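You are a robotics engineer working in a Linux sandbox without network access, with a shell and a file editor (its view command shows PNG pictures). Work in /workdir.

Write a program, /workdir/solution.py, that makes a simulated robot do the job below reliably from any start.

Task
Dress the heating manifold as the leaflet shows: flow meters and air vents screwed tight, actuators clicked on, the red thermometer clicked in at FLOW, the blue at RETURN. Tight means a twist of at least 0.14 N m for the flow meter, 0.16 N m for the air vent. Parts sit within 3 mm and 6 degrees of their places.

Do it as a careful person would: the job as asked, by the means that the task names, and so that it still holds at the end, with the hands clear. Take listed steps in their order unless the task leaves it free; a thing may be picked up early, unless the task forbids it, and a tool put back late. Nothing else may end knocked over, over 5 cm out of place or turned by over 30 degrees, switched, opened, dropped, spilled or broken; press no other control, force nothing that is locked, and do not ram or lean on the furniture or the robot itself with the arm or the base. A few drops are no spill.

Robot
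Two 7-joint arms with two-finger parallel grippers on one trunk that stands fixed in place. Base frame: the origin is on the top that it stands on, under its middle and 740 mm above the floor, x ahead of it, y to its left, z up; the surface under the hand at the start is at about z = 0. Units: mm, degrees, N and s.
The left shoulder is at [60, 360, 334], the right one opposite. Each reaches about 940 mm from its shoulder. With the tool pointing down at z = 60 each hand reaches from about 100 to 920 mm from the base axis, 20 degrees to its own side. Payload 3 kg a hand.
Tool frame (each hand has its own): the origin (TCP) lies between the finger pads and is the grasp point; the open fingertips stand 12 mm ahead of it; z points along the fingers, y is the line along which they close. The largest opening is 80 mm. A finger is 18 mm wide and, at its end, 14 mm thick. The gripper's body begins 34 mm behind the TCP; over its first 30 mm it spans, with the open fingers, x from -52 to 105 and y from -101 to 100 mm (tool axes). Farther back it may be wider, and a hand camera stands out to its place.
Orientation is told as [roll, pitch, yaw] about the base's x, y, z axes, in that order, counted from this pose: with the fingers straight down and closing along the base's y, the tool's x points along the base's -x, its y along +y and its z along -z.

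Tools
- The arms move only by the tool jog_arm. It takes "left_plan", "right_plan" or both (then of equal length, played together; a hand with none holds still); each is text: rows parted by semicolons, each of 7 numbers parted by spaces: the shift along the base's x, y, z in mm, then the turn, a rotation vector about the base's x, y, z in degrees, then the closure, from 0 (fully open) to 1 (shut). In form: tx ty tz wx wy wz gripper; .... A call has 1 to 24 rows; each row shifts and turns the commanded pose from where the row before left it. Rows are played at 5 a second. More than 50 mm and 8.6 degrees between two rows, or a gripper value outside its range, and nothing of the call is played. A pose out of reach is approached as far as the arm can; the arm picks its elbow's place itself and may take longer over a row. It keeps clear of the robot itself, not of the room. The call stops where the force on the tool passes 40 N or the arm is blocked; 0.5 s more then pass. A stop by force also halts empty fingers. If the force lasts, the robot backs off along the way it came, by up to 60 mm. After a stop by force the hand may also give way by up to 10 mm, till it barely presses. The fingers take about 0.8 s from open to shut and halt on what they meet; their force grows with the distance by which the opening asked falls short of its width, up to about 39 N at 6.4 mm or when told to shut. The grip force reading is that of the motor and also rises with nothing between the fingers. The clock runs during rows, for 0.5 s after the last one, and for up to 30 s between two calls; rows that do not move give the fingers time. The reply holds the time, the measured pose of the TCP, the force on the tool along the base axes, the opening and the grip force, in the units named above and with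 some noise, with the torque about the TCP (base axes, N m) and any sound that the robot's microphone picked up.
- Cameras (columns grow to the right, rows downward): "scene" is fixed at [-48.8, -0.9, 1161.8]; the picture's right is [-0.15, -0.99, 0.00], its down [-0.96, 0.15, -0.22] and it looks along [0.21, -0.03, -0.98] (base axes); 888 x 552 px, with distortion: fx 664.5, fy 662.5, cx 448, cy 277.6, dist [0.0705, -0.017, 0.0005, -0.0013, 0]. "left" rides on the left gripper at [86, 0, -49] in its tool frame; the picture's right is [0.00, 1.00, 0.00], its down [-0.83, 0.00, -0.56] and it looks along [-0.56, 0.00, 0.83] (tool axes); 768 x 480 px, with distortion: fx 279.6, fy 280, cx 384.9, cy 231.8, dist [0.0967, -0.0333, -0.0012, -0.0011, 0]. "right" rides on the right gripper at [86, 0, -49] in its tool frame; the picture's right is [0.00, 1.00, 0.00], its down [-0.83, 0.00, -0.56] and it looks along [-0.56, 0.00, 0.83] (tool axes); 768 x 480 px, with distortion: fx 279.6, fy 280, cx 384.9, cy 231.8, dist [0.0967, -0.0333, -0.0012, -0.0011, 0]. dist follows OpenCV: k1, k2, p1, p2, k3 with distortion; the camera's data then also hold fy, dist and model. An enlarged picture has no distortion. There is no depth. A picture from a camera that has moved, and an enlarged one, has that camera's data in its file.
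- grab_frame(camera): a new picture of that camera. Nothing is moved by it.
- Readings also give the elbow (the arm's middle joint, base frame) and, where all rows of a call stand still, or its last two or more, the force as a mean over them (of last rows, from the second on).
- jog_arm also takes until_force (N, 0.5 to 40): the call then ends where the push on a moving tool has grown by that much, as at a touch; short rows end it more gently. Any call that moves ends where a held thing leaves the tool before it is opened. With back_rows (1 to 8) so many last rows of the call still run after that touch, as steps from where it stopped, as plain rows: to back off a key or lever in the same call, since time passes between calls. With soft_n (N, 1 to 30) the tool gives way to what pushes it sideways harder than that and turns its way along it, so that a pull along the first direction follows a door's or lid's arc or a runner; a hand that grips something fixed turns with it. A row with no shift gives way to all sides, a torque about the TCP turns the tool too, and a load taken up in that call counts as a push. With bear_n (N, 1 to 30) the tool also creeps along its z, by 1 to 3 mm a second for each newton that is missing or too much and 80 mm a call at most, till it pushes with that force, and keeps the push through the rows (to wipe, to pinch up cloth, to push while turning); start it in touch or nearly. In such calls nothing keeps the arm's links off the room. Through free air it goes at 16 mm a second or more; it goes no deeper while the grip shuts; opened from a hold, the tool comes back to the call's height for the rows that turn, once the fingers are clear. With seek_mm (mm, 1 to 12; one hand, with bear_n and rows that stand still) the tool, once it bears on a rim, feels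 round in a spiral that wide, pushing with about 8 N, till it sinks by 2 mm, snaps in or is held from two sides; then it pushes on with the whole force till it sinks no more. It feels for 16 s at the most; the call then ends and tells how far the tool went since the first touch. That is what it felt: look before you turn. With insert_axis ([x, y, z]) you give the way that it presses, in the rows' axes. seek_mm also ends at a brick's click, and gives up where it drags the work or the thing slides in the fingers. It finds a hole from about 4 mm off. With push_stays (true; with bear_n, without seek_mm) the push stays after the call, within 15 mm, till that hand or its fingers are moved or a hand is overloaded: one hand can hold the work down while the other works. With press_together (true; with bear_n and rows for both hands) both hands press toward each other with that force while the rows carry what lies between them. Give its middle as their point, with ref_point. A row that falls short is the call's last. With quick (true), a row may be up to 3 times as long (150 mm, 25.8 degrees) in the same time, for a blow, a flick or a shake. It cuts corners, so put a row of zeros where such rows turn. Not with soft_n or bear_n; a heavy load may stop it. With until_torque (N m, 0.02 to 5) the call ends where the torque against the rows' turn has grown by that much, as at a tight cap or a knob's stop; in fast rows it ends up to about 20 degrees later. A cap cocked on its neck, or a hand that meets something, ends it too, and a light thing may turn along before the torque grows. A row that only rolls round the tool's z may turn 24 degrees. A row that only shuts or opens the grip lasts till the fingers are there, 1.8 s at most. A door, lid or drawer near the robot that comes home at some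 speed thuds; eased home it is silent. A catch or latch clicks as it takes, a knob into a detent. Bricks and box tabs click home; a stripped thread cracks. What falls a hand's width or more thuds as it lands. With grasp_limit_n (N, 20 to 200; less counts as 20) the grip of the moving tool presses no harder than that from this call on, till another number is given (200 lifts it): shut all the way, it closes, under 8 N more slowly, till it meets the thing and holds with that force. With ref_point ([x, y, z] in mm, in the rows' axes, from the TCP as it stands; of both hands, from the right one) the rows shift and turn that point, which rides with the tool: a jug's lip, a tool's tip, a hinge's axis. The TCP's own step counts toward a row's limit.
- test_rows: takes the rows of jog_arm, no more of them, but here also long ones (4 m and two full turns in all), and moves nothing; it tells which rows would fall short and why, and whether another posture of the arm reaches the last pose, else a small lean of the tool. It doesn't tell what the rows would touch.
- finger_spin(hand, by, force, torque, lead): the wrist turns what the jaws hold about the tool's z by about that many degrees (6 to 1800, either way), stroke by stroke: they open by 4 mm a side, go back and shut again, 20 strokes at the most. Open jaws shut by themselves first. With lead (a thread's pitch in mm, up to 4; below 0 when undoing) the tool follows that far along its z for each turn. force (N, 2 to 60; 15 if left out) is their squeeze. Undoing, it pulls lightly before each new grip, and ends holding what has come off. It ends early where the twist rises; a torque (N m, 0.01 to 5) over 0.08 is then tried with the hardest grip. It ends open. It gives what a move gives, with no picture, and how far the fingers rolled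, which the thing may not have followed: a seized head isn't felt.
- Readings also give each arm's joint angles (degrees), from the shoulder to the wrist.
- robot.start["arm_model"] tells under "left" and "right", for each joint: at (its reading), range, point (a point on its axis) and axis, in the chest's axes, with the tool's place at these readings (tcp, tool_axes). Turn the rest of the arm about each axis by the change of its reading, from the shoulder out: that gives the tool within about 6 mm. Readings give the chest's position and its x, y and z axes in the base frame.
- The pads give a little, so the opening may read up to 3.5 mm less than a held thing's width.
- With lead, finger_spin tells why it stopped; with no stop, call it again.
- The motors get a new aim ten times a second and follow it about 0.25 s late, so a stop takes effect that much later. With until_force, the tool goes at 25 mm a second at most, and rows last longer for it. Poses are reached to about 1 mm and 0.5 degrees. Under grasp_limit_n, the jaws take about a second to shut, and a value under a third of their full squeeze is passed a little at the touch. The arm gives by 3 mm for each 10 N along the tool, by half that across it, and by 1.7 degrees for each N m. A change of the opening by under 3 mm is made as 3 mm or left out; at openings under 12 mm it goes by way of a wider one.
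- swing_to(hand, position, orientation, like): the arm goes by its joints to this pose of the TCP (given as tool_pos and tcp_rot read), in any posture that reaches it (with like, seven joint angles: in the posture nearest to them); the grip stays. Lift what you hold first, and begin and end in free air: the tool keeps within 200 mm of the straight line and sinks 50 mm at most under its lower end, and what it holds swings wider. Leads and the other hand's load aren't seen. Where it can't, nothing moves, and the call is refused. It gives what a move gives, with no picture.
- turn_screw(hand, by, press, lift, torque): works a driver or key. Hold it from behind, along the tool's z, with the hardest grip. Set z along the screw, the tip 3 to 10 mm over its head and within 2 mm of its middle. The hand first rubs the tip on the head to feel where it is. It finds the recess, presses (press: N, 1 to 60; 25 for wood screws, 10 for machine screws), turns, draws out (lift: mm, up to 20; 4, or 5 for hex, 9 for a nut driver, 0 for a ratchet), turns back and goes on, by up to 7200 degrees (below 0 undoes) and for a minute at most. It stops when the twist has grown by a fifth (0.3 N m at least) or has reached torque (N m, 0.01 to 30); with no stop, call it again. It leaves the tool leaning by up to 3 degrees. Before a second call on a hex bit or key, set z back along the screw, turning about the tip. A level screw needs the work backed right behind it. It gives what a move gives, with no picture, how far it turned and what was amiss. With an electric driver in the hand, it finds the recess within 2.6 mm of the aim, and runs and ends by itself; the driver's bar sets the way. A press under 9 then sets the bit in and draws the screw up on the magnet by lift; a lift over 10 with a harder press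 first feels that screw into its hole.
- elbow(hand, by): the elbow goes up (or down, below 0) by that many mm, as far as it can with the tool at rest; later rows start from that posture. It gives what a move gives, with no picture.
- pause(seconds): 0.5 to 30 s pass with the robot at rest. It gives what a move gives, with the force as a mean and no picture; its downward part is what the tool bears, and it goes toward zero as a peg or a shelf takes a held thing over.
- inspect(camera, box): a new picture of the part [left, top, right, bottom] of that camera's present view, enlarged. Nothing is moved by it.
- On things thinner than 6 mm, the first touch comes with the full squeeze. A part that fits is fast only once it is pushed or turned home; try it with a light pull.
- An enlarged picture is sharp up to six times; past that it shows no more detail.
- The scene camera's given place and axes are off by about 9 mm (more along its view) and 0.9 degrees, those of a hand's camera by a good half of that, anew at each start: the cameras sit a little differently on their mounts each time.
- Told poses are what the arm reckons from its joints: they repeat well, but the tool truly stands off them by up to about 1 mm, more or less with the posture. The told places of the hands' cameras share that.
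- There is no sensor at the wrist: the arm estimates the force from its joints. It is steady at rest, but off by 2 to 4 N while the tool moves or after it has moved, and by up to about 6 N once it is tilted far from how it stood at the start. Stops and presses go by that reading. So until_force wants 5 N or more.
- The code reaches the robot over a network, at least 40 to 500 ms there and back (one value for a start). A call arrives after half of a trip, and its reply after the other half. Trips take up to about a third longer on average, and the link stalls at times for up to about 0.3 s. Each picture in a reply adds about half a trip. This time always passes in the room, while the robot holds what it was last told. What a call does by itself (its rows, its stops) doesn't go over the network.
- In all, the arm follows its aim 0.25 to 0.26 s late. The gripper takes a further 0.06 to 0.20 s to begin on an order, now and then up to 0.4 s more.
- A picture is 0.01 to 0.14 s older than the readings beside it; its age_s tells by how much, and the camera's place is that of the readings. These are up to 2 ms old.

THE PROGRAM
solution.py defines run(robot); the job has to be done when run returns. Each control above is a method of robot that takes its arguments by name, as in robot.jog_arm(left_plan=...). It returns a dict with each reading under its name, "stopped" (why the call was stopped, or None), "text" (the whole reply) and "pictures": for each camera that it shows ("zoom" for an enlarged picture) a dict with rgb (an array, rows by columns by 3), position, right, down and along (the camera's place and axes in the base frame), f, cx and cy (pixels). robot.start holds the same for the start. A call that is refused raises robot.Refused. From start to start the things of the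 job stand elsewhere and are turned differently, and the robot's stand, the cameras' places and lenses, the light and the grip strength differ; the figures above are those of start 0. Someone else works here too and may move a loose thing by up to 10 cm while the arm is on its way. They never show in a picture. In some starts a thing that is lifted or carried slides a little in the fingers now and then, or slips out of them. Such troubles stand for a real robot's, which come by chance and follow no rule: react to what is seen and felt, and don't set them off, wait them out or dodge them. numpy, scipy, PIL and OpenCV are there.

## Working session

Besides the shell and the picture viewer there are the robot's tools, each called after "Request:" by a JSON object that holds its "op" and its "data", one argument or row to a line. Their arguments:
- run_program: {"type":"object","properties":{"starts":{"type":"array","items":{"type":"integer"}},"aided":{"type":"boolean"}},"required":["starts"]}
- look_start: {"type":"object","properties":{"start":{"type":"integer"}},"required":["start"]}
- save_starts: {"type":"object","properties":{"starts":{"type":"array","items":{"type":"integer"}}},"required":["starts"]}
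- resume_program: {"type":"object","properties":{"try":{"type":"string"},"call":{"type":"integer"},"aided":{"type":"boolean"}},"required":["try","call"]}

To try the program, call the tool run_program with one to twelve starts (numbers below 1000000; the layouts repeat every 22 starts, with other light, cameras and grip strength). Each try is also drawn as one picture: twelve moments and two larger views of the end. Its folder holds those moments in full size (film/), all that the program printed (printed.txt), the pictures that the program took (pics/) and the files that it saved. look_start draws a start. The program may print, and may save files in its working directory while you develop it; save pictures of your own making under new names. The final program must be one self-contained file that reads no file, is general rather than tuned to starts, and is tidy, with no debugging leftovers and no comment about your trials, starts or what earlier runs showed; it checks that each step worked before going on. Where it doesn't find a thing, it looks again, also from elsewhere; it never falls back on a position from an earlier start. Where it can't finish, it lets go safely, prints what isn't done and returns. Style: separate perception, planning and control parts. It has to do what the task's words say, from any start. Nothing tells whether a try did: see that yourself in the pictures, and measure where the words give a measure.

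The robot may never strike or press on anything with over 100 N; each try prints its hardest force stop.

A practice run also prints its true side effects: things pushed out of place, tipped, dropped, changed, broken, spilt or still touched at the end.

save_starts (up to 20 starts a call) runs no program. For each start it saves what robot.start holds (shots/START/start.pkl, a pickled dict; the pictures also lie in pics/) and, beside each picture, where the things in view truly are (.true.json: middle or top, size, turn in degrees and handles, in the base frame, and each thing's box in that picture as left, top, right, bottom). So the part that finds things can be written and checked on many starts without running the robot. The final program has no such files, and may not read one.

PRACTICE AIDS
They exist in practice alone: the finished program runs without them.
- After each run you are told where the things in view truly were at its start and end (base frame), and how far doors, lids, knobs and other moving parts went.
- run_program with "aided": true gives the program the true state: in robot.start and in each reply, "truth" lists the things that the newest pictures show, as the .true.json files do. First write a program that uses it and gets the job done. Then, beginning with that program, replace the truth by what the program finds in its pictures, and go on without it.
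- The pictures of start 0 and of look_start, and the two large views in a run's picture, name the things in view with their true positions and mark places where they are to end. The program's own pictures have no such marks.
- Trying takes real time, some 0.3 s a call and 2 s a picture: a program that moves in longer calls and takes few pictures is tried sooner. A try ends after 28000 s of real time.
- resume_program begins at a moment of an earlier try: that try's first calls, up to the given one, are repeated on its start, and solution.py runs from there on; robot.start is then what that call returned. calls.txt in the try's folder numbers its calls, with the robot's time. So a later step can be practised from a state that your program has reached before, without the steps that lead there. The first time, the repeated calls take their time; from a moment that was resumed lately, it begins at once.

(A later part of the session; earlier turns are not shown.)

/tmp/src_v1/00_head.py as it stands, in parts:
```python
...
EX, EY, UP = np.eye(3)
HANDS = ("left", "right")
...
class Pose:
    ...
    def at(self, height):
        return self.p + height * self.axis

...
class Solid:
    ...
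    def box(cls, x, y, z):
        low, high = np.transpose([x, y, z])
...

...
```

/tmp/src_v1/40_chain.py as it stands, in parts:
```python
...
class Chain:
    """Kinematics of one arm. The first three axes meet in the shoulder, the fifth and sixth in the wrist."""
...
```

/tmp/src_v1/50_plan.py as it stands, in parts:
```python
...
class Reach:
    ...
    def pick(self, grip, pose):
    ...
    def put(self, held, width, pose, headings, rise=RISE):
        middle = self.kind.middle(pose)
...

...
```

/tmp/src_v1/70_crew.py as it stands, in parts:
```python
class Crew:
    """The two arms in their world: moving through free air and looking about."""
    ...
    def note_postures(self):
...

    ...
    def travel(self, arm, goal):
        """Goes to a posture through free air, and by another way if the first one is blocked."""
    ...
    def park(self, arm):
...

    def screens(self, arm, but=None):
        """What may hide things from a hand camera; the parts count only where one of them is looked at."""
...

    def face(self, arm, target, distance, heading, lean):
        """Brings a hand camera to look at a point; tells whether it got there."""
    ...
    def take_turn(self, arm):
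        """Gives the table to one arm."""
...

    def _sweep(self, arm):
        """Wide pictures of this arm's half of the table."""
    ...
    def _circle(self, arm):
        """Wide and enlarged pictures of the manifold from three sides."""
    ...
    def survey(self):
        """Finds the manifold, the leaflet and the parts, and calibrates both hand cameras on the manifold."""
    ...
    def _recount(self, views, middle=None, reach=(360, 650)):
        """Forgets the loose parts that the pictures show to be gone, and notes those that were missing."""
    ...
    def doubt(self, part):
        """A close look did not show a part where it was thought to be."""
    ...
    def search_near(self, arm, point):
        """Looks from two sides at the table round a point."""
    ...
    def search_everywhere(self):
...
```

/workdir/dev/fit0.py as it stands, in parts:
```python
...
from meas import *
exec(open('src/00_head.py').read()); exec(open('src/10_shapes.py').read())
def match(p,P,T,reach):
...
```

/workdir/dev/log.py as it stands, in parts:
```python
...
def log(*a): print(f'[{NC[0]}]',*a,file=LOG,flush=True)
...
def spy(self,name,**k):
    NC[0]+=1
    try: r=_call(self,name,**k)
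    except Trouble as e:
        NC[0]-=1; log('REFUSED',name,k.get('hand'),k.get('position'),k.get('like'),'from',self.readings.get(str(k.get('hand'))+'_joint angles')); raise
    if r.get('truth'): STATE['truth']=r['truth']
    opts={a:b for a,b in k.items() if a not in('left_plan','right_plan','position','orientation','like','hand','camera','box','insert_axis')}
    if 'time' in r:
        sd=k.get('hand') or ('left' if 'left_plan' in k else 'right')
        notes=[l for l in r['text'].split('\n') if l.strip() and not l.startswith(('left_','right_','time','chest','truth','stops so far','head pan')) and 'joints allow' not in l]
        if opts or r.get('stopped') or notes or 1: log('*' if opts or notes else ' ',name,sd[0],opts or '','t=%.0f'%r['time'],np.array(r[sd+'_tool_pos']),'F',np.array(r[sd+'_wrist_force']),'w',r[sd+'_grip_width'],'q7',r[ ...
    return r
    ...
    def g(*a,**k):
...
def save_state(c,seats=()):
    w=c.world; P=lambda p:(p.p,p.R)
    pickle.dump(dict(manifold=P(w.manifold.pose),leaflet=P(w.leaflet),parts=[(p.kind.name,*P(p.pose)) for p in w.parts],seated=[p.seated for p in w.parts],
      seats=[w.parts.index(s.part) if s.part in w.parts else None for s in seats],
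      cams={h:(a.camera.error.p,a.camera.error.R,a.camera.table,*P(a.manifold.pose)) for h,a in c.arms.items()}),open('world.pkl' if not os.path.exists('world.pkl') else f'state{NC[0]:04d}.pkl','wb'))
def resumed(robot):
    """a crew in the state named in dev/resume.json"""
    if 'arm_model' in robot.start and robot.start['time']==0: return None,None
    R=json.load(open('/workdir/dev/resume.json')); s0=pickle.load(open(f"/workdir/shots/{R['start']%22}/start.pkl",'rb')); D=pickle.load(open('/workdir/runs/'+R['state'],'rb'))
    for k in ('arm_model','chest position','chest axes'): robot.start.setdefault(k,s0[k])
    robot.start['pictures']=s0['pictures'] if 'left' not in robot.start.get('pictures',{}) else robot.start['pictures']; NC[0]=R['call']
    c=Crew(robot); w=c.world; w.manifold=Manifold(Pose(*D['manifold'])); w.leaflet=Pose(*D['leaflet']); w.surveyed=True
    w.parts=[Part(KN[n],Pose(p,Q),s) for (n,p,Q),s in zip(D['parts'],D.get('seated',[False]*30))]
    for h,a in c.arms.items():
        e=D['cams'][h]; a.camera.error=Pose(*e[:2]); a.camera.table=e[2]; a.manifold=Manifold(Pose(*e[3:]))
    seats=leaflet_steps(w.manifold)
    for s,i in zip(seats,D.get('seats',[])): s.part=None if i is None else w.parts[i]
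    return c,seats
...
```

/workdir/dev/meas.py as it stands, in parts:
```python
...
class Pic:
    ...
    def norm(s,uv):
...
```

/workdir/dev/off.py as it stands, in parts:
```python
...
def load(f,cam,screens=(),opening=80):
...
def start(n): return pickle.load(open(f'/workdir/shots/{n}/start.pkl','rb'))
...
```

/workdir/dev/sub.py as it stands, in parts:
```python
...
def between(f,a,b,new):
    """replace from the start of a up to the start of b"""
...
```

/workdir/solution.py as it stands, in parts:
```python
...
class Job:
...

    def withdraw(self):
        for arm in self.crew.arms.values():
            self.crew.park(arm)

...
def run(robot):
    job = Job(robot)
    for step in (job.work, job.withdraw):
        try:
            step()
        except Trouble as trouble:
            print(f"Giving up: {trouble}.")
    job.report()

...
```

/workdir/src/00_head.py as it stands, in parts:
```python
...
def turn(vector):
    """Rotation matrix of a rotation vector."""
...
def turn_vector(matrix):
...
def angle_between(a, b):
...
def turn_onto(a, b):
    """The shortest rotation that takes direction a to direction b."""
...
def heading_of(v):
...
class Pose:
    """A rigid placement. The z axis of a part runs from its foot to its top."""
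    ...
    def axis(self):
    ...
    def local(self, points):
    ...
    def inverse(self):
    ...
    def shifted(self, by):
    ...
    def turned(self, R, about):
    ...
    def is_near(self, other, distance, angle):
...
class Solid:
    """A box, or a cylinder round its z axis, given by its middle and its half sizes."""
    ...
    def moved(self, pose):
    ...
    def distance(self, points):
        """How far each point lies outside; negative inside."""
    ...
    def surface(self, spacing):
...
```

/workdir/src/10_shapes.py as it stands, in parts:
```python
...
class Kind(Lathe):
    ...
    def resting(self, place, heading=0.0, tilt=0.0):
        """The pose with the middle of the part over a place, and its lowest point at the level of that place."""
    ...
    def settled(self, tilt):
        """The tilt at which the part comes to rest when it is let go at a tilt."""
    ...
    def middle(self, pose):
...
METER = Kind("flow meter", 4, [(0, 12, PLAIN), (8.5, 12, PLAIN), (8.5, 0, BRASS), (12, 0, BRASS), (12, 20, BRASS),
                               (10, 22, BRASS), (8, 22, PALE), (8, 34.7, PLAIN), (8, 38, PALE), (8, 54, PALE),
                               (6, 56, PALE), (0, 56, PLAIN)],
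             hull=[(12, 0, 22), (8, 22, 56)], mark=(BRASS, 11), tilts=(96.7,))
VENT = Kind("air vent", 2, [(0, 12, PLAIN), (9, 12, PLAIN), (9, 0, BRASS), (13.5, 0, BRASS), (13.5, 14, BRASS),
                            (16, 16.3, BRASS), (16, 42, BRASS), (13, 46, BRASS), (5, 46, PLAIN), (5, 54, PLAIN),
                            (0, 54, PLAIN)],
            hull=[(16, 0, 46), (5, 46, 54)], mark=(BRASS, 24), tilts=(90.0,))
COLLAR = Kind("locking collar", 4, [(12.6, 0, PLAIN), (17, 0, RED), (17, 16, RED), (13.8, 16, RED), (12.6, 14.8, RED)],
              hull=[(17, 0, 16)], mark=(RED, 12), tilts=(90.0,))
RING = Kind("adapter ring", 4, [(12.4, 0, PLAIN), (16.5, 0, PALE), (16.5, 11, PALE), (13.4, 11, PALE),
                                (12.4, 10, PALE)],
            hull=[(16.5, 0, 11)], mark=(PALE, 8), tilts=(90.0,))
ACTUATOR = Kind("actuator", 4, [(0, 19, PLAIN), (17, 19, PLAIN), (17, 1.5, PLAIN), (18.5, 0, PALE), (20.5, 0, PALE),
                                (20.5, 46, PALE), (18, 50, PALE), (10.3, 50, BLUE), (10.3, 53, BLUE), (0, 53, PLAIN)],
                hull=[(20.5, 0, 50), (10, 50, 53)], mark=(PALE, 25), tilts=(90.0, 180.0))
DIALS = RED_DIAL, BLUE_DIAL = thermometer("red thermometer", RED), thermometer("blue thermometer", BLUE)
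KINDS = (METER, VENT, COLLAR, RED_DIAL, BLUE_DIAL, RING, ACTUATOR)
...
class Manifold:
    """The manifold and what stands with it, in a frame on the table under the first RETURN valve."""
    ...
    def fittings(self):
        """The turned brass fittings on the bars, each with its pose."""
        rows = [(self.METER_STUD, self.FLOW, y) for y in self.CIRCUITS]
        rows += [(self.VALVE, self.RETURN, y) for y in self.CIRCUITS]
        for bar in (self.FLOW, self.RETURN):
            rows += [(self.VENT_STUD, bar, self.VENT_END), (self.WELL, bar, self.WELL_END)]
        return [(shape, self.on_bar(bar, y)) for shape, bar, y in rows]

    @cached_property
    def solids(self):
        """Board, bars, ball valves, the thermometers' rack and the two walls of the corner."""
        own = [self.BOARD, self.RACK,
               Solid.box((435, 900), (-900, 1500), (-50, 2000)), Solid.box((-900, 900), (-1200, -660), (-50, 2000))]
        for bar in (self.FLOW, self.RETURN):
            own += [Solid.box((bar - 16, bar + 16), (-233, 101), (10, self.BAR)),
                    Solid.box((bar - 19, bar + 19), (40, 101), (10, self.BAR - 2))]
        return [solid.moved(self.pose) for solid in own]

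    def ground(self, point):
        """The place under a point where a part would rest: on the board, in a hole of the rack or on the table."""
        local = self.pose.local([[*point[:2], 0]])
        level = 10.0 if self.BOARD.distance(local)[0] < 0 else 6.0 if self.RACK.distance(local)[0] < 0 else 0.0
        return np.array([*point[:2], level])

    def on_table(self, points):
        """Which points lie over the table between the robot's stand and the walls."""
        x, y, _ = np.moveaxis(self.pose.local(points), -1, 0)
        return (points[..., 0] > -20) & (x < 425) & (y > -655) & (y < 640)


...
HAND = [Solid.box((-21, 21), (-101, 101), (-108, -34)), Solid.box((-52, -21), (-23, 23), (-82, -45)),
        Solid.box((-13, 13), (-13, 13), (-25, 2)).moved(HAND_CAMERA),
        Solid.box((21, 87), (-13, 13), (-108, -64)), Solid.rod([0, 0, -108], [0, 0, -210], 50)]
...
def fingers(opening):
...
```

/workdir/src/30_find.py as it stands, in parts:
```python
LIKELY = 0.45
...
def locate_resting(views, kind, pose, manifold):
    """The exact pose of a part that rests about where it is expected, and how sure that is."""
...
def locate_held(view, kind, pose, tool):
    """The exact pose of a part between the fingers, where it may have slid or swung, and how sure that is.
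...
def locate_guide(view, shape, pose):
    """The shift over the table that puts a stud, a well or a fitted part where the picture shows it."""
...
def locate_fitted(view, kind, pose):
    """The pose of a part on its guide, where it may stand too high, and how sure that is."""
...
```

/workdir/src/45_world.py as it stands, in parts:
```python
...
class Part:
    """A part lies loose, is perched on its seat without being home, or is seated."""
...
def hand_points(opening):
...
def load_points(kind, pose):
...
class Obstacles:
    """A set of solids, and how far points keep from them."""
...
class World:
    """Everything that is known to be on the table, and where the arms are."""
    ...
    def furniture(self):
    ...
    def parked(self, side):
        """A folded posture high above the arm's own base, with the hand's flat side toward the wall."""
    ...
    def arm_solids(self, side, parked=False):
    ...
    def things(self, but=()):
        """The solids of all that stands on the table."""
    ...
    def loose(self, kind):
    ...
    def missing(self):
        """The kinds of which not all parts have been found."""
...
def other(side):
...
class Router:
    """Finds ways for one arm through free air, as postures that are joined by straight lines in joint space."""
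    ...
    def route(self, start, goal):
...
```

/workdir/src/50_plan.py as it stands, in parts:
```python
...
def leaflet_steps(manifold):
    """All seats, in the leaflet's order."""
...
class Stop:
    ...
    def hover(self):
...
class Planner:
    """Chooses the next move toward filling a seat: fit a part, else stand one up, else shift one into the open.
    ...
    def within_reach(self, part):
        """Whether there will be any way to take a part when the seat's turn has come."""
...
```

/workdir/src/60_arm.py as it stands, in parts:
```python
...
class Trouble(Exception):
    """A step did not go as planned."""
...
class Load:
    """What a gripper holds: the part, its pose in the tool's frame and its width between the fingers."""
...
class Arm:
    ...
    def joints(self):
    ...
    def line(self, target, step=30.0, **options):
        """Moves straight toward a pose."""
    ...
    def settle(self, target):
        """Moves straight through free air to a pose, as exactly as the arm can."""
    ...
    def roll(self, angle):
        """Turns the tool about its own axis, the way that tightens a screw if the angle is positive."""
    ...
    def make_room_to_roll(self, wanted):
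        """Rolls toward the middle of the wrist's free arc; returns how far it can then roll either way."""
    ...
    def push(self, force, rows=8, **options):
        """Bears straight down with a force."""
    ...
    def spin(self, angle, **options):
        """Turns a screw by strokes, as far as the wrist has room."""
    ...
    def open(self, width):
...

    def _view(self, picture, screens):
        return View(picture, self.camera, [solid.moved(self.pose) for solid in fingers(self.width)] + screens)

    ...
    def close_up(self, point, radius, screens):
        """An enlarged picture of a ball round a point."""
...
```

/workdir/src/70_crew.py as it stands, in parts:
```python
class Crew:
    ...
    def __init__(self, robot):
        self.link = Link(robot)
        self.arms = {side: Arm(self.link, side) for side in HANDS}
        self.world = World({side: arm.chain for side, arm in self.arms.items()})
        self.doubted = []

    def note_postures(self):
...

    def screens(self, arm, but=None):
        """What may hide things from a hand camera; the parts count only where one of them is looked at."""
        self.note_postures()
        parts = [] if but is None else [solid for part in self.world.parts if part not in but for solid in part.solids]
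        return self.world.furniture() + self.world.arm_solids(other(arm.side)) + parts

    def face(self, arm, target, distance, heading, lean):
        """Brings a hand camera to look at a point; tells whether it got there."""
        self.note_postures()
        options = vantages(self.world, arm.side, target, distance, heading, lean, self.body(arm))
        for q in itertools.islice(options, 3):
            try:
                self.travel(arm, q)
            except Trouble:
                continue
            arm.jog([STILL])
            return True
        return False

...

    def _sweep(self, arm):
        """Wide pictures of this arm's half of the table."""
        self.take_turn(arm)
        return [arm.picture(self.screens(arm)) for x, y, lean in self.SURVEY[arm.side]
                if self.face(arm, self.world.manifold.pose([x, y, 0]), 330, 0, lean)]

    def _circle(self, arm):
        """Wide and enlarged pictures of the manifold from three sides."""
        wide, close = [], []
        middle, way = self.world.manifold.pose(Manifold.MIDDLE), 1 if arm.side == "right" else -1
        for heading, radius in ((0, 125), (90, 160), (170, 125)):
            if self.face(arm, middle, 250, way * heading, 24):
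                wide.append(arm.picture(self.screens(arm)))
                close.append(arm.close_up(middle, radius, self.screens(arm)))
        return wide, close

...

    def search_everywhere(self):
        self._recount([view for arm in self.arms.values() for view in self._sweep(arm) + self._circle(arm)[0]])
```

```bash
cd /workdir; cat > src/75_handling.py <<'EOF'
class Handling:
    """One move of one part, each step of it checked by sight or by feel."""

    PITCH = 1.5
    # The squeeze under which the fingers slip on a screwed part at about twice the twist that makes it tight.
    TIGHTENING = {METER: 200, VENT: 25}
    FIRM_TWIST = 0.2
    CLICKING = (ACTUATOR, *DIALS)

    def __init__(self, crew, move):
        self.crew, self.world, self.move = crew, crew.world, move
        self.arm, self.part, self.kind = crew.arms[move.side], move.part, move.part.kind
        self.stop, self.pick = move.pick, move.pick.tool

    def run(self):
        self._take()
        self._approach(self.move.put)
        if self.move.seat:
            self._fit(self.move.seat)
        else:
            self._put_down(self.move.goal)

    def recover(self):
        """After trouble: frees the hand, puts back what it holds and looks for what has moved or fallen."""
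        arm, seat, place = self.arm, self.move.seat, self.arm.pose.p
        if arm.opening == 0 and not arm.load:
            arm.open(self.stop.opening)
        if np.linalg.norm((place - self.stop.tool.p)[:2]) < 25 and place[2] < self.stop.hover.p[2] - 3:
            self._rise()
        if arm.load:
            self._approach(self.move.pick)
            self._lower(self.pick, 10)
            self._let_go(self.part.pose)
            place = self.pick.p
        elif seat and self.part not in self.world.parts and np.linalg.norm((place - seat.pose.p)[:2]) < 50:
            self._approach(self.move.put)
            self._see_on_seat(seat, self._as_seen(seat.pose), fastened=False)
        if not self.part.seated:
            self.crew.search_near(arm, place)

    def _close_up(self, shape, pose, screens=()):
        radius = np.hypot(shape.radius, shape.height / 2) + 12
        around = [solid for part in self.world.parts if np.linalg.norm((part.pose.p - pose.p)[:2]) > 8
                  for solid in part.solids]
        return self.arm.close_up(pose.at(shape.height / 2), radius, [*self.crew.screens(self.arm), *around, *screens])

    def _as_seen(self, pose):
        """A pose on the manifold as this arm and its camera have it."""
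        return self.arm.manifold.pose * self.world.manifold.pose.inverse() * pose

    def _approach(self, stop):
        self.stop = stop
        self.crew.travel(self.arm, stop.joints)
        self.arm.settle(stop.hover)

    def _rise(self):
        aim = self.arm.aim
        self.arm.line(Pose([*aim.p[:2], self.stop.hover.p[2]], aim.R))

    def _lower(self, target, force):
        """Goes down to a pose, unless something is in the way; returns how far short of it the tool stays."""
        self.arm.line(target, until_force=force)
        return self.arm.pose.p[2] - target.p[2]

    def _see_part(self):
        """Measures where the part rests under the hand; tells whether it is there."""
        part, view = self.part, self._close_up(self.kind, self.part.pose)
        if part.perched:
            pose, score = locate_fitted(view, self.kind, part.pose)
        else:
            pose, score = locate_resting([view], self.kind, part.pose, self.world.manifold)
        if score > LIKELY:
            part.pose = pose
        return score > LIKELY

    def _take(self):
        arm, part, grip, stop = self.arm, self.part, self.move.grip, self.move.pick
        self.crew.take_turn(arm)
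        arm.open(stop.opening)
        self._approach(stop)
        planned = Part(self.kind, part.pose)
        if not self._see_part():
            self.crew.doubt(part)
            raise Trouble(f"the {self.kind.name} is not where it was expected")
        swing = np.eye(3) if abs(part.pose.axis[2]) > 0.95 else turn_onto(planned.pose.axis, part.pose.axis)
        self.pick = stop.tool.turned(swing, planned.middle).shifted(part.middle - planned.middle)
        arm.settle(self.pick.shifted((stop.rise - 8) * UP))
        if self._lower(self.pick, 14) > 2.5:
            raise Trouble(f"the fingers met something on their way to the {self.kind.name}")
        if part.perched:
            self._loosen()
        arm.grip()
        self.world.parts.remove(part)
        if not grip.width - 5 < arm.width < grip.straddle + 3:
            raise Trouble(f"the fingers did not close on the {self.kind.name}")
        arm.load = Load(part, self.move.held, arm.width)
        self._rise()

    def _loosen(self):
        """Frees a part that is perched on its seat, with no more than a light pull."""
        arm = self.arm
        if self.kind in self.TIGHTENING:
            arm.make_room_to_roll(90)
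            arm.spin(-1800, force=40, lead=-self.PITCH)
        arm.grip()
        if self._lower(arm.aim.shifted(8 * UP), 10) < -2:
            raise Trouble(f"the {self.kind.name} is stuck")

    def _see_load(self):
        """Measures how the part sits in the fingers."""
        arm, tool = self.arm, self.arm.pose
        expected = tool * arm.load.held
        pose, score = locate_held(self._close_up(self.kind, expected), self.kind, expected, tool)
        if score < LIKELY:
            raise Trouble(f"the {self.kind.name} does not sit in the fingers as it should")
        arm.load.held = tool.inverse() * pose

    def _tool_for(self, goal, share=1.0):
        """The pose of the tool that has the load at a goal and takes out a share of its lean; None if it has no room."""
        tool = self.stop.tool
        pose = tool * self.arm.load.held
        righting = turn(share * turn_vector(turn_onto(pose.axis, goal.axis)))
        tool = tool.turned(righting, pose.p).shifted(goal.p - pose.p)
        hand = tool(hand_points(round(self.arm.width + 4)))
        return tool if min(hand[:, 2].min(), Obstacles(self.world.things()).gap(hand)) > -2 else None

    def _let_go(self, pose):
        self.part.pose = pose
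        self.world.parts.append(self.part)
        self.arm.open(self.stop.opening)
        self._rise()

    def _put_down(self, goal):
        tool, release = self.stop.tool, self.move.grip.release
        if not release:
            self._see_load()
            tool = self._tool_for(goal) or self._tool_for(goal, 0.5) or self._tool_for(goal, 0) or tool
        self.arm.settle(tool.shifted(25 * UP))
        if self._lower(tool.shifted(-0.5 * UP), 12) > 15:
            raise Trouble(f"something is in the way of putting the {self.kind.name} down")
        spot = self.world.manifold.ground(self.kind.middle(goal))
        self.part.perched = False
        self._let_go(self.kind.resting(spot, heading_of(goal.axis), self.kind.settled(release)))
        if not self._see_part():
            self.world.parts.remove(self.part)
            self.crew.search_near(self.arm, spot)

    def _see_seat(self, seat):
        """The seat's pose as the camera sees it past the load."""
        arm, base = self.arm, self._as_seen(seat.base)
        view = self._close_up(seat.guide, base, [solid.moved(arm.pose * arm.load.held) for solid in self.kind.solids])
        return self._as_seen(seat.pose).shifted(locate_guide(view, seat.guide, base))

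    def _height_over(self, pose):
        return (self.arm.pose * self.arm.load.held).p[2] - pose.p[2]

    def _insert(self, seat, pose):
        """Brings the part over or into its guide; tells whether it passed the rim."""
        arm, tool = self.arm, self._tool_for(pose.shifted(seat.drop * UP))
        if tool is None:
            raise Trouble(f"the {self.kind.name} has slid too far in the fingers")
        above = tool.shifted((seat.mouth - seat.drop + 6) * UP)
        if self._lower(above, 16) > 5:
            return False
        arm.settle(above)
        if seat.drop:
            return self._lower(tool, 16) < 3
        arm.push(8, 14)
        if self._height_over(pose) > seat.mouth - 2.5:
            arm.push(10, seek_mm=4)
        return self._height_over(pose) < seat.mouth - 2.5

    def _click(self):
        """Presses the part home; tells whether it snapped in."""
        for force in (16, 27, 34):
            if "snap" not in self.arm.link.heard:
                self.arm.push(force)
        return "snap" in self.arm.link.heard

    def _embrace(self, pose, height):
        """Puts the open fingers squarely round a part that stands at a height on its thread."""
        arm, grip = self.arm, self.move.grip
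        arm.open(grip.width + 10)
        arm.settle(Pose(pose.at(grip.height + height), turn_onto(arm.aim.axis, -UP) @ arm.aim.R))

    def _screw(self, pose, height):
        """Runs the part down its thread, and goes on by single strokes until the fingers keep slipping on it."""
        arm, firm = self.arm, 0
        self._embrace(pose, height)
        arm.make_room_to_roll(90)
        if height > 1:
            arm.spin(360 * (height - 0.7) / self.PITCH, force=15, lead=self.PITCH)
        arm.spin(480, force=15, lead=self.PITCH, torque=0.25)
        self._embrace(pose, 0)
        half = arm.make_room_to_roll(40)
        arm.roll(-half)
        for _ in range(int(1800 / max(2 * half, 30))):
            arm.grip(self.TIGHTENING[self.kind])
            arm.roll(2 * half)
            firm = firm + 1 if arm.twist > self.FIRM_TWIST else 0
            if firm == 2:
                return
            arm.open(self.move.grip.width + 10)
            arm.roll(-2 * half)
        raise Trouble(f"the {self.kind.name} does not come tight")

    def _see_on_seat(self, seat, pose, fastened):
        """Notes whether the part is on its seat, and whether it is home there."""
        part = self.part
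        seen, score = locate_fitted(self._close_up(self.kind, pose), self.kind, pose)
        self.world.parts = [known for known in self.world.parts if known is not part]
        if score > LIKELY:
            part.seated = seen.p[2] - pose.p[2] < 2 and (fastened or self.kind in (COLLAR, RING))
            part.pose, part.perched = seat.pose if part.seated else seen, not part.seated
            self.world.parts.append(part)

    def _fit(self, seat):
        arm = self.arm
        for _ in range(3):
            self._see_load()
            pose = self._see_seat(seat)
            arm.link.heard = ""
            if self._insert(seat, pose) and (self.kind not in self.CLICKING or self._click()):
                break
            self._rise()
        else:
            raise Trouble(f"the {seat.name} does not go on")
        if self.kind in self.TIGHTENING:
            self._screw(pose, self._height_over(pose))
        self._let_go(seat.pose)
        self._see_on_seat(seat, pose, fastened=True)
        if not self.part.seated:
            raise Trouble(f"the {seat.name} is not seen home on its place")


EOF
cat > src/80_job.py <<'EOF'
# ======================================================================================
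# The job
# ======================================================================================


class Job:
    """Fills the seats one after the other."""

    MOVES_PER_SEAT = 20

    def __init__(self, robot):
        self.crew = Crew(robot)
        self.world, self.agenda, self.failed = self.crew.world, None, []

    def _carry_out(self, move):
        """Makes a move; a pose of the tool at which things go wrong again is avoided from then on."""
        handling = Handling(self.crew, move)
        try:
            handling.run()
        except Trouble as trouble:
            print(f"Trying again: {trouble}.")
            tool = handling.stop.tool
            if isinstance(trouble, OutOfReach) or sum(tool.is_near(pose, 15, 12) for pose in self.failed) > 1:
                self.world.barred[move.side].append(tool)
            self.failed.append(tool)
            self._recover(handling)
            if handling.kind in self.world.missing():
                self.crew.search_everywhere()
        if move.part.seated:
            move.seat.part = move.part

    @staticmethod
    def _recover(handling):
        for _ in range(2):
            try:
                return handling.recover()
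            except Trouble as trouble:
                print(f"Trying again: {trouble}.")
        return handling.recover()

    def _fill(self, seat):
        searches = 0
        for _ in range(self.MOVES_PER_SEAT):
            if move := self.agenda.next_move():
                self._carry_out(move)
                if seat.part:
                    return
            elif searches < 3:
                searches += 1
                self.crew.search_everywhere()
            else:
                raise Trouble(f"there is no {seat.kind.name} that the arms can get at")
        raise Trouble(f"the {seat.name} could not be fitted")

    def work(self):
        self.crew.survey()
        self.agenda = Agenda(self.world)
        while self.agenda.todo:
            self._fill(self.agenda.todo[0])

    def let_go(self):
        for arm in self.crew.arms.values():
            if arm.load:
                arm.set_down()

    def withdraw(self):
        for arm in self.crew.arms.values():
            self.crew.park(arm)

    def report(self):
        left = [seat.name for seat in self.agenda.todo] if self.agenda else ["everything"]
        print(f"Not done: {', '.join(left)}." if left else "The manifold is dressed.")


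def run(robot):
    job = Job(robot)
    for step in (job.work, job.let_go, job.withdraw):
        try:
            step()
        except Trouble as trouble:
            print(f"Giving up: {trouble}.")
    job.report()
EOF
cat >> src/50_plan.py <<'EOF'

class Agenda:
    """Decides which part is moved next."""

    def __init__(self, world):
        self.world, self.seats, self.lasting = world, leaflet_steps(world.manifold), []

    @property
    def todo(self):
        return [seat for seat in self.seats if not seat.part]

    def _planner_for(self, kind):
        """A planner for the time at which the last part of a kind is fitted."""
        todo = self.todo
        last = max(i for i, seat in enumerate(todo) if seat.kind is kind)
        return Planner(self.world, todo[last], todo[:last])

    def _rescue(self):
        """A move for a part near the manifold that the parts still to be fitted would shut in."""
        for part in self.world.parts:
            near = min(solid.distance(part.middle[None])[0] for solid in self.world.manifold.bars) < 130
            if near and not part.seated and part.pose not in self.lasting:
                planner = self._planner_for(part.kind)
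                if planner.within_reach(part):
                    self.lasting.append(part.pose)
                elif move := planner.next_move([part], fitting=False):
                    return move
        return None

    def _unblocking(self, blocked):
        """A move for the nearest loose neighbour of parts that no hand can get at."""
        gaps = [(min(np.linalg.norm(part.middle - one.middle) for one in blocked), part)
                for part in self.world.parts if not part.seated and part not in blocked]
        for gap, part in sorted(gaps, key=lambda entry: entry[0]):
            if gap < 140 and (move := self._planner_for(part.kind).next_move([part], fitting=False)):
                return move
        return None

    def next_move(self):
        """The next move toward filling the first empty seat; None if there is none."""
        seat = self.todo[0]
        planner, parts = Planner(self.world, seat), self.world.loose(seat.kind)
        if perched := [part for part in parts if part.perched]:
            return planner.next_move(perched)
        return self._rescue() or (planner.next_move(parts) or self._unblocking(parts) if parts else None)


EOF
cat > /tmp/e1.py <<'EOF'
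import sys; sys.path.insert(0,'dev'); from sub import *
between('10_shapes.py','    @cached_property\n    def solids(self):\n        """Board','    def ground(','''    @cached_property
    def bars(self):
        """The bars and their ball valves, with the room under them."""
        return [solid.moved(self.pose) for bar in (self.FLOW, self.RETURN)
                for solid in (Solid.box((bar - 16, bar + 16), (-233, 101), (10, self.BAR)),
                              Solid.box((bar - 19, bar + 19), (40, 101), (10, self.BAR - 2)))]

    @cached_property
    def solids(self):
        """Bars, board, the thermometers' rack and the two walls of the corner."""
        walls = [Solid.box((435, 900), (-900, 1500), (-50, 2000)), Solid.box((-900, 900), (-1200, -660), (-50, 2000))]
        return self.bars + [solid.moved(self.pose) for solid in (self.BOARD, self.RACK, *walls)]

''')
between('70_crew.py','    def screens(self','    def face(','''    def screens(self, arm):
        """What may hide things from a hand camera, besides the parts."""
        self.note_postures()
        return self.world.furniture() + self.world.arm_solids(other(arm.side))

''')
sub('70_crew.py','''    def _sweep(self, arm):
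        """Wide pictures of this arm's half of the table."""''','''    def _sweep(self, arm, heading=0):
        """Wide pictures of this arm's half of the table."""''')
sub('70_crew.py','330, 0, lean)]','330, heading, lean)]')
sub('70_crew.py','''    def _circle(self, arm):''','''    def _circle(self, arm, offset=0):''')
sub('70_crew.py','250, way * heading, 24)','250, way * (heading + offset), 24)')
between('70_crew.py','    def search_everywhere',None,'''    def search_everywhere(self):
        """Looks over the whole table, from other sides each time."""
        swing = next(self.swings)
        self._recount([view for arm in self.arms.values()
                       for view in self._sweep(arm, swing) + self._circle(arm, swing)[0]])


''')
sub('70_crew.py','        self.doubted = []\n','        self.doubted, self.swings = [], itertools.cycle((45, -45, 0))\n')
sub('60_arm.py','''    def _view(self, picture''','''    def set_down(self):
        """Lowers the load onto whatever is below it, and lets go."""
        high = self.aim
        self.line(high.shifted(-high.p[2] * UP), until_force=8)
        self.open(min(80.0, self.width + 12))
        self.line(high)

    def _view(self, picture''')
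f='dev/log.py'
sub(f,"""seated=[p.seated for p in w.parts],""","""seated=[p.seated for p in w.parts],perched=[p.perched for p in w.parts],""")
sub(f,"""'q7',r[sd+'_joint angles'][6],""","""'q7',r[sd+'_joint angles'][6],'T',r[sd+'_torque'][2],""")
sub(f,"""    seats=leaflet_steps(w.manifold)
""","""    for p,x in zip(w.parts,D.get('perched',[])): p.perched=x
    seats=leaflet_steps(w.manifold)
""")
EOF
python3 /tmp/e1.py
cat > dev/t_job.py <<'EOF'
import traceback
_carry=Job._carry_out
def carry(self,mv):
    save_state(self.crew,self.agenda.seats); g=mv.grip
    log('MOVE',mv.seat.name if mv.seat else mv.part.kind.name+(' ^' if mv.goal.axis[2]>.8 else ' ~'),mv.side,f'h{g.height:g} t{g.tilt:g} s{g.skew:g} r{g.roll:g}' if isinstance(g,Grip) else f'pinch{g.above}',mv.part.middle,f'tilt {angle_between(mv.part.pose.axis,UP):.0f}','->',mv.part.kind.middle(mv.goal),f'cost {mv.pick.cost:.1f} {mv.put.cost:.1f} cpu {time.process_time():.0f}')
    _carry(self,mv)
Job._carry_out=carry
_T=Trouble.__init__
def _ti(self,*a): _T(self,*a); log('TROUBLE',*a)
Trouble.__init__=_ti
_rc=Crew._recount
def rc(self,*a,**k):
    old=list(self.world.parts); _rc(self,*a,**k)
    d=lambda p:(p.kind.name,p.middle.round().tolist(),round(angle_between(p.pose.axis,UP)))
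    log('RECOUNT gone',[d(p) for p in old if p not in self.world.parts],'new',[d(p) for p in self.world.parts if p not in old] if old else len(self.world.parts),'missing',[k.name for k in self.world.missing()],f'cpu {time.process_time():.0f}')
Crew._recount=rc
if os.path.exists('/workdir/dev/hook.py'): exec(open('/workdir/dev/hook.py').read())
def run(robot):
    c,seats=resumed(robot); job=Job(robot)
    try:
        if c is None: job.work()
        else:
            job.crew,job.world=c,c.world; job.agenda=Agenda(c.world); job.agenda.seats=seats
            while job.agenda.todo: job._fill(job.agenda.todo[0])
    except Trouble as t: print('Giving up',t); log(traceback.format_exc())
    try: job.let_go(); job.withdraw()
    except Trouble as t: print('withdraw',t)
    job.report(); print('calls',NC[0],'t',job.crew.link.readings['time'],'cpu',round(time.process_time()))
EOF
cat > dev/eval_plan.py <<'EOF'
exec(open('/workdir/dev/off.py').read())
from multiprocessing import Pool
def world_of(f):
    D=pickle.load(open(f,'rb')); s=start(D['start']%22)
    w=World({h:Chain(s['arm_model'][h],Pose(s['chest position'],np.transpose(s['chest axes']))) for h in HANDS})
    w.manifold=Manifold(Pose(*D['manifold'])); w.leaflet=Pose(*D['leaflet']); w.surveyed=True; w.joints={h:w.parked(h) for h in HANDS}
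    w.parts=[Part([k for k in KINDS if k.name==n][0],Pose(p,R)) for n,p,R in D['parts']]
    for p in w.parts:
        t=p.kind.settled(angle_between(p.pose.axis,UP))
        if not 20<t<70: p.pose=p.kind.resting(w.manifold.ground(p.middle),heading_of(p.pose.axis),t)
    return w
def show(w,mv,routes=True):
    c=max(mv.pick.cost,mv.put.cost); sd=mv.side; k=mv.part.kind; g=mv.grip; rs=[]
    w.joints[other(sd)]=w.parked(other(sd))
    if routes:
        r1=Router(w,sd,hand_points(round(mv.pick.opening))).route(w.joints[sd],mv.pick.joints); w.parts.remove(mv.part)
        r2=Router(w,sd,np.vstack([hand_points(g.width),load_points(k,mv.held)])).route(mv.pick.joints,mv.put.joints); w.joints[sd]=mv.put.joints; w.parts.append(mv.part)
    mv.part.pose=mv.goal if mv.seat else k.resting(w.manifold.ground(k.middle(mv.goal)),heading_of(mv.goal.axis),k.settled(g.release)); mv.part.seated=bool(mv.seat)
    if mv.seat: mv.seat.part=mv.part; mv.part.pose=mv.seat.pose
    if routes: rs=r1,r2,Router(w,sd,hand_points(round(mv.put.opening))).route(w.joints[sd],w.parked(sd))
    gs=f'P{g.above:g}' if isinstance(g,Pinch) else (f'{g.tilt:g}' if g.tilt else '')+(f's{g.skew:g}' if g.skew else '')+(f'r{g.roll:g}' if g.roll else '')
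    return ' '+sd[0].upper()+(k.name.split()[-1][0] if k not in DIALS else 'T')+('' if mv.seat else '^' if mv.goal.axis[2]>.8 else '~')+gs+(f'({mv.pick.cost:.1f},{mv.put.cost:.1f})' if c>1.5 else '')+''.join(f'!R{i}' for i,r in enumerate(rs,1) if r is None)
def desc(L): return str([(p.middle.round().astype(int).tolist()[:2],round(heading_of(p.pose.axis)),round(angle_between(p.pose.axis,UP))) for p in L])
def one(f):
    w=world_of(f); o=os.path.basename(f)[:-4]+': '; t0=time.time(); worst=0; A=Agenda(w); n=0
    while A.todo and n<45:
        n+=1; t=time.time(); mv=A.next_move(); worst=max(worst,time.time()-t)
        if mv is None:
            seat=A.todo[0]; o+=f' **NO {seat.name} '+desc(w.loose(seat.kind))
            for p in w.loose(seat.kind): w.parts.remove(p)
            for s in A.todo:
                if s.kind is seat.kind: s.part=Part(s.kind,s.pose,True); w.parts.append(s.part)
        else: o+=show(w,mv)
    return o+f'  [{n} moves {time.time()-t0:.0f}s max {worst:.0f}s]'
if __name__=='__main__':
    fs=sorted(glob.glob('/workdir/dev/worlds/*.pkl'),key=lambda f:int(os.path.basename(f)[:-4]))
    with Pool(2) as p:
        for o in p.imap(one,[f for f in fs if len(sys.argv)<2 or os.path.basename(f)[:-4] in sys.argv]): print(o,flush=True)
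EOF
export OMP_NUM_THREADS=1 OPENBLAS_NUM_THREADS=1; time timeout 570 python3 dev/eval_plan.py 0 1 2 3 4 5 6 7 2>&1 | tail -30
```

```text
0:  Rm^72 Rm Lm^72 Lm Rm~90 Rm^72 Rm Rm~-70s-20 Rm^72 Rm Lv Rv~110 Rv^63 Lv Rc Rc Lc Lc^45 Lc LT RT Lr Lr Lr^15 Lr Rr^-25 Lr La Ra^70 Ra Ra^70 Ra La^70 La  [34 moves 105s max 9s]
1:  Rm Rm^72 Rm Lm^72 Lm Rm~P9 Rm^72 Lm Lv Lv Lc Rc Lc Lc^15(1.8,0.1) Lc LT LT Rr Lr(1.9,0.7) Rr^45 Lr **NO adapter ring 4 [([121, -250], 180, 0)] La^-15 La Ra^70 La Ra^70 La Ra~P-6 Ra^70 La  [31 moves 198s max 38s]
2:  Lv~P9 Rm^72 Rm Rm^72 Rm Lm^72 Lm Lm^72(1.7,0.4) Lm Lv Lv^63 Lv Lc Rc Lc Lc^45 Lc LT LT Rr^25 Rr Rr^35 Rr Rr^25 Lr Lr^-25 Lr Ra^63 Ra Ra^70r-15 Ra La^70r15 La Ra~P-6 Ra^70 La  [36 moves 144s max 20s]
3:  Rm Lm Rm Rm~P9 Rm^72 Rm Rv~90 Rv^63 Rv Lv~110 Lv^63 Lv Lc Rc Rc Rc RT RT Rr Rr Lr^-25 Lr Lr^-25(2.0,0.1) Lr Ra Ra^70 Ra La^70 La Ra^70 Ra  [31 moves 85s max 7s]
4:  Lm Lm Rm^72 Rm Rm^72 Rm Lv Lv Lc Rc Rc Rc LT RT Rr Lr Lr^15 Lr **NO adapter ring 4 [([180, -340], -180, 0)] Ra^70 Ra Ra^70 Ra Ra~90 Ra^70 La Ra~143 Ra^70 La  [29 moves 132s max 18s]
5:  Lv~110 Rm Lm^72 Lm Lm^72 Lm Rm~P9 Rm^72 Rm Lv Lv^63 Lv Rc Rc^-15 Rc Rc^45 Rc **NO locking collar 4 [([76, 242], 0, 0)] **NO red thermometer at FLOW [([456, -72], -89, 47)] RT Rr Lr Lr Rr^-15(4.0,0.1) Lr La La^70r-15(1.6,0.3) La Ra^70r-15(1.6,0.7) Ra Ra~143 Ra^70 La  [33 moves 119s max 16s]
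6:  Lm Rm^72 Lm Lm~-90 Lm^72 Lm Rm~90s-20 Rm^72 Rm Lv **NO air vent at RETURN [([470, -147], -3, 90)] Rc Rc Lc Rc^45 Rc LT RT Rr Rr Lr^-25 Lr Lr^-15 Lr Ra Ra^70 Ra Ra^70 La Ra~P-6 Ra^70 La  [32 moves 136s max 20s]
7:  Ra^70r15(3.0,0.1) Lm Rm^72 Rm Rm~110 Rm^72 Rm Lm~-90 Lm^72 Lm Lv~P9 Lv^63 Lv Rv~P9 Rv^63 Lv Lc Rc Lc Rc^-25 Rc LT LT Rr Rr Rr^-25 Lr Rr^45 Lr Ra Ra Ra(0.2,2.3) La^-15 La  [34 moves 145s max 21s]
real	9m7.940s
user	17m36.165s
sys	0m0.239s
```

```bash
cd /workdir; cat > /tmp/p1.py <<'EOF'
exec(open('/workdir/dev/off.py').read())
D=pickle.load(open('runs/033_start23/probe.pkl','rb')); rows=[]
for side,why,p,R,j in D:
    if 'body' not in why and 'itself' not in why and 'other' not in why: continue
    P=Pose(p,R); bs=np.array([[60,360],[60,-360],[0,0]]); i=np.argmin(np.linalg.norm(bs-p[:2],axis=1))
    if i==2: continue
    own=(i==0)==(side=='left'); b=np.r_[bs[i],p[2]]
    ds=[np.min(np.linalg.norm(P(s.surface(5))[:,:2]-bs[i],axis=1)) for s in HAND]+[min(np.min(np.linalg.norm(P(s.surface(5))[:,:2]-bs[i],axis=1)) for s in fingers(46))]
    l=P.local(b); rows.append((np.linalg.norm(p[:2]-bs[i]),own,p[2],angle_between(P.axis,-UP),heading_of(l),l[2],*ds,np.degrees(np.arctan2(*(p[:2]-bs[i])[::-1]))*(1 if i==0 else -1)))
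rows=np.array(sorted(rows)); np.set_printoptions(precision=0,suppress=True,linewidth=200)
print(len(rows)); print('d own z tilt az_in_tool z_in_tool | body side cam camarm wrist fingers | bearing'); print(rows[:45]); 
m=rows[:,6:12].min(1); print(np.percentile(m,[0,5,25,50,75,95,100]))
for k in range(6):
    s=rows[:,6:12].argmin(1)==k
    if s.sum(): print(k,s.sum(),np.percentile(m[s],[0,10,50,90,100]))
EOF
python3 /tmp/p1.py; cat dev/see.py; cat dev/why2.py
```

```text
180
d own z tilt az_in_tool z_in_tool | body side cam camarm wrist fingers | bearing
[[ 114.    1.   40.   45.   34.   79.  100.  151.  100.  117.  154.   89.   54.]
 [ 115.    1.   12.   45.  -35.   81.  110.  153.   90.  109.  155.   90.   54.]
 [ 123.    1.   20.   45.   36.   86.  118.  161.   97.  116.  164.   98.  -38.]
 [ 132.    0.   20.   45.   17.   94.  138.  176.   94.  117.  173.  115.  -56.]
 [ 132.    0.  100.   45.   41.   37.  103.  155.   62.   81.  135.  100.  -47.]
 [ 132.    1.   20.   45.   50.   91.  112.  165.  117.  134.  172.  101.   -1.]
 [ 132.    1.   40.   45. -120.   93.   97.  133.  203.  179.  173.   98.   14.]
 [ 133.    1.   12.   45.   13.   94.  140.  177.   93.  116.  173.  116.  -62.]
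 [ 142.    0.   40.   15. -147.   33.  102.   99.  213.  167.  118.  115.  -62.]
 [ 142.    0.  100.   30.  176.   40.  132.  106.  229.  181.  132.  129.  -79.]
 [ 142.    0.   20.   30.   30.   63.  112.  169.   96.  111.  147.  115.  -27.]
 [ 142.    1.   12.   45. -100.   78.   81.  150.  177.  170.  169.  103.   53.]
 [ 150.    0.   20.    0.  179.    0.  130.   99.  225.  171.  101.  141.  -29.]
 [ 150.    0.   12.   45.   80.   96.   99.  170.  167.  176.  185.  113.  -37.]
 [ 150.    0.   40.    0. -142.    0.   97.   96.  208.  161.  101.  116.  -38.]
 [ 150.    0.   40.   30.  -60.   75.   89.  168.  141.  151.  161.  113.  -27.]
 [ 150.    1.   12.   45.   24.   69.  144.  186.   90.  112.  168.  127.   33.]
 [ 150.    0.   20.    0. -176.    0.  129.   98.  224.  171.  101.  140.  -36.]
 [ 150.    0.   20.    0. -139.    0.   93.   98.  206.  160.  101.  114.  -71.]
 [ 150.    0.  100.    0.  144.    0.  101.   96.  210.  161.  101.  117.  -34.]
 [ 150.    0.  100.   30.   66.   47.   66.  153.  151.  155.  143.  110.  -23.]
 [ 151.    0.   12.    0.  144.    0.  101.   96.  210.  162.  101.  118.    4.]
 [ 159.    0.   12.    0.  155.    0.  123.  103.  225.  174.  110.  134.  -49.]
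 [ 159.    0.   40.   45.  -34.   11.   91.  168.   98.  113.  137.  125.   -8.]
 [ 159.    0.  100.    0. -169.    0.  136.  105.  231.  178.  110.  146.  -43.]
 [ 160.    0.   20.    0. -137.    0.   97.  107.  214.  168.  110.  121.  -17.]
 [ 160.    0.   20.    0.  167.    0.  135.  104.  231.  178.  110.  145.  -41.]
 [ 160.    1.   40.    0.   46.    0.   91.  161.  101.  104.  110.  119.  -68.]
 [ 160.    1.   40.   45.  -87.   90.   99.  167.  196.  190.  187.  121.  -46.]
 [ 160.    0.   12.    0. -173.    0.  137.  106.  233.  180.  110.  148.  -39.]
 [ 160.    0.   20.    0. -154.    0.  123.  103.  225.  174.  110.  134.  -67.]
 [ 160.    0.   40.   30.  157.  -16.   93.  100.  217.  167.  108.  128.  -37.]
 [ 160.    1.   20.   45.  140.   46.   93.  130.  223.  187.  160.  127.  -38.]
 [ 168.    0.   40.    0. -135.    0.  100.  117.  220.  176.  119.  128.  -10.]
 [ 168.    0.   40.    0. -140.    0.  108.  115.  224.  178.  119.  132.  -68.]
 [ 168.    0.   40.   45.  117.   68.   94.  160.  213.  194.  180.  129.  -67.]
 [ 168.    0.   12.    0.   43.    0.  102.  171.  104.  109.  119.  129.  -12.]
 [ 168.    0.   12.   15. -129.   -6.   92.  115.  217.  174.  117.  125.  -68.]
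 [ 168.    0.   20.   30.   70.   64.   95.  177.  155.  161.  167.  128.  -17.]
 [ 168.    0.   20.   45. -174.  -50.  124.   99.  229.  171.  103.  150.  -20.]
 [ 168.    0.   40.    0. -133.    0.   97.  118.  219.  175.  119.  127.  -16.]
 [ 168.    0.   40.   30. -125.   14.   95.  124.  221.  183.  137.  127.  -15.]
 [ 168.    0.  100.    0.   44.    0.  102.  171.  105.  109.  119.  129.  -63.]
 [ 168.    0.  100.   15.  128.   43.   98.  135.  226.  189.  148.  131.  -11.]
 [ 168.    1.   40.    0.  -42.    0.  104.  171.  101.  107.  119.  130.  -15.]]
[ 62.  89.  94.  98. 102. 108. 146.]
0 97 [ 66.  91.  97. 103. 146.]
1 15 [ 96.  96. 103. 117. 130.]
2 55 [ 62.  93. 100. 103. 113.]
4 10 [ 80.  83.  99. 111. 116.]
5 3 [ 89.  89.  90.  99. 101.]
# see.py start x y [r] : crops of survey pictures round a place
exec(open('/workdir/dev/off.py').read())
ims=[]
for a in eval(sys.argv[1]):
    n,x,y=a[:3]; r=a[3] if len(a)>3 else 110; D=pickle.load(open(f'/workdir/dev/worlds/{n}.pkl','rb')); c=np.array([x,y,15.]); V=[]
    d=D.get('run') or sorted(glob.glob(f'/workdir/runs/02[01]_start{n}')+glob.glob(f'/workdir/runs/019_start{n}'))[-1]
    for f in sorted(glob.glob(d+'/pics/*.png'))[:26]:
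        if 'scene' in f: continue
        v=load(f,Camera()); u,seen=v.look(c[None])
        if seen[0] and np.all((u[0]>60)&(u[0]<v.size-60)): V.append((v.scale(c),v))
    for _,v in sorted(V,key=lambda e:-e[0])[:3]:
        u=v.look(c[None])[0][0]; up=200/(r*v.scale(c)); A=np.array([[up,0,200-up*u[0]],[0,up,200-up*u[1]]])
        ims.append(cv2.warpAffine((255*(v.rgb/255.)**.8).astype('u1'),A,(400,400),flags=cv2.INTER_CUBIC))
mont(ims,3 if len(ims)<=9 else 6,scale=1 if len(ims)<=9 else .65)
exec(open('/workdir/dev/why.py').read())
def why(r,tool,width,rise):
    if tool.axis[2]>-.25: return 'up'
    P=tool(hand_points(round(width+5)))
    if P[:,2].min()<1: return 'table%.0f'%P[:,2].min()
    if r.obstacles.gap(P)<1:
        i=int(np.argmin([s.distance(P).min() for s in r.obstacles.solids])); D=r.obstacles.solids[i].distance(P); return 'hit%d@%s:%.0f'%(i,','.join('%d'%x for x in tool.local(P[D.argmin()])),D.min())
    if r._room(tool,width,rise) is None: return 'room'
    low=r.chain.solve(tool)
    if low is None: return 'ik'
    high=r.chain.solve(tool.shifted(rise*UP),low)
    if high is None or np.abs(high-low).max()>35: return 'ik2'
    gap=min(arm_gap(r.chain,q,r.obstacles) for q in (low,high)); aw=max(r.chain.awkwardness(q) for q in (low,high))
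    if gap<8: return 'arm%.0f'%gap
    return ('awk%.1f'%aw+str(low.round().astype(int).tolist())) if aw>1.6 else 'OK%.1f'%r._stop(tool,width,rise,0).cost
def case(n,xy,filled,keep=None):
    w=world_of(f'/workdir/dev/worlds/{n}.pkl'); p=near(w,xy); S=leaflet_steps(w.manifold); done={s.kind for s in S[:filled]}
    w.parts=[q for q in w.parts if q is p or q.kind not in done|{p.kind}]; fill(w,filled)
    print('=====',n,p.kind.name,p.middle,'local',w.manifold.pose.local(p.middle),'axis',p.pose.axis, 'leaflet',w.manifold.pose.local(w.leaflet.p))
    for T,tag in ((FITTING,'fit'),(STANDING,'stand'),(SHIFTING,'shift')):
        for g in T[p.kind]:
            if p.pose.axis[2]>.95 and (abs(g.tilt)>50 or g.endwise or tag=='shift'): continue
            if p.pose.axis[2]<.95 and p.kind not in DIALS and abs(g.tilt)<50 and not g.endwise: continue
            for sd in HANDS:
                o=[x for x in spy(w,sd,p).pick(g,p.pose) if x!='up']
                if all(x=='ik' for x in o): continue
                if len(o)>3:
                    t=tally(o); best=[x for x in o if x[:2] in('ar','aw','OK')]; best=sorted(best,key=lambda x:(x[:2]=='ar',abs(float(x[3:].split('[')[0]) if x[0]!='O' else 0)))[:1]
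                    o=[t,best]
                print(tag,g.height,g.tilt,g.skew,'e'*g.endwise,sd[0],*o)
print({i:(s.pose.p.round().tolist()) for i,s in enumerate(world_of('/workdir/dev/worlds/5.pkl').furniture())})
for a in eval(sys.argv[1]): case(*a)
```

```bash
cd /workdir; export OMP_NUM_THREADS=1 OPENBLAS_NUM_THREADS=1; cat > /tmp/prof.py <<'EOF'
src=open('/workdir/dev/eval_plan.py').read().split("if __name__")[0]; exec(src)
import cProfile,pstats
cProfile.run("print(one('/workdir/dev/worlds/3.pkl'))",'/tmp/prof')
pstats.Stats('/tmp/prof').sort_stats('cumtime').print_stats(28)
EOF
python3 /tmp/prof.py | cut -c1-150 | grep -v "^$"
```

```text
3:  Rm Lm Rm Rm~P9 Rm^72 Rm Rv~90 Rv^63 Rv Lv~110 Lv^63 Lv Lc Rc Rc Rc RT RT Rr Rr Lr^-25 Lr Lr^-25(2.0,0.1) Lr Ra Ra^70 Ra La^70 La Ra^70 Ra  [31 mov
Sun Dec 27 19:10:02 2026    /tmp/prof
         35692454 function calls (35644192 primitive calls) in 89.254 seconds
   Ordered by: cumulative time
   List reduced from 320 to 28 due to restriction <28>
   ncalls  tottime  percall  cumtime  percall filename:lineno(function)
        1    0.000    0.000   89.255   89.255 {built-in method builtins.exec}
        1    0.000    0.000   89.255   89.255 <string>:1(<module>)
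        1    0.001    0.001   89.255   89.255 <string>:24(one)
       31    0.000    0.000   83.878    2.706 <string>:1508(next_move)
     1859    0.038    0.000   82.453    0.044 <string>:1356(stop)
       31    0.001    0.000   81.062    2.615 <string>:1452(next_move)
    68156    3.025    0.000   68.971    0.001 <string>:942(gap)
    19799    1.101    0.000   67.841    0.003 <string>:1331(_room)
       75    0.002    0.000   55.693    0.743 <string>:1391(seating)
       94    0.006    0.000   49.260    0.524 <string>:1397(fits)
   603536   27.297    0.000   48.221    0.000 <string>:147(distance)
58536/42399    0.041    0.000   28.075    0.001 {built-in method builtins.any}
       63    0.001    0.000   25.265    0.401 <string>:1454(<genexpr>)
       21    0.002    0.000   22.219    1.058 <string>:1429(_relocations)
       17    0.000    0.000   19.660    1.156 <string>:1446(stands)
       32    0.000    0.000   16.219    0.507 <string>:1422(handy)
   603567   14.450    0.000   14.557    0.000 <string>:105(local)
     3221    0.025    0.000   14.461    0.004 <string>:1345(_stop)
     6298    0.099    0.000   13.938    0.002 <string>:889(solve)
    11785    1.928    0.000   13.348    0.001 <string>:860(_postures)
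    68156    4.741    0.000    9.037    0.000 <string>:938(_box_gaps)
  2220494    8.742    0.000    8.742    0.000 {method 'reduce' of 'numpy.ufunc' objects}
       31    0.007    0.000    5.368    0.173 <string>:12(show)
       93    0.002    0.000    4.898    0.053 <string>:1084(route)
```

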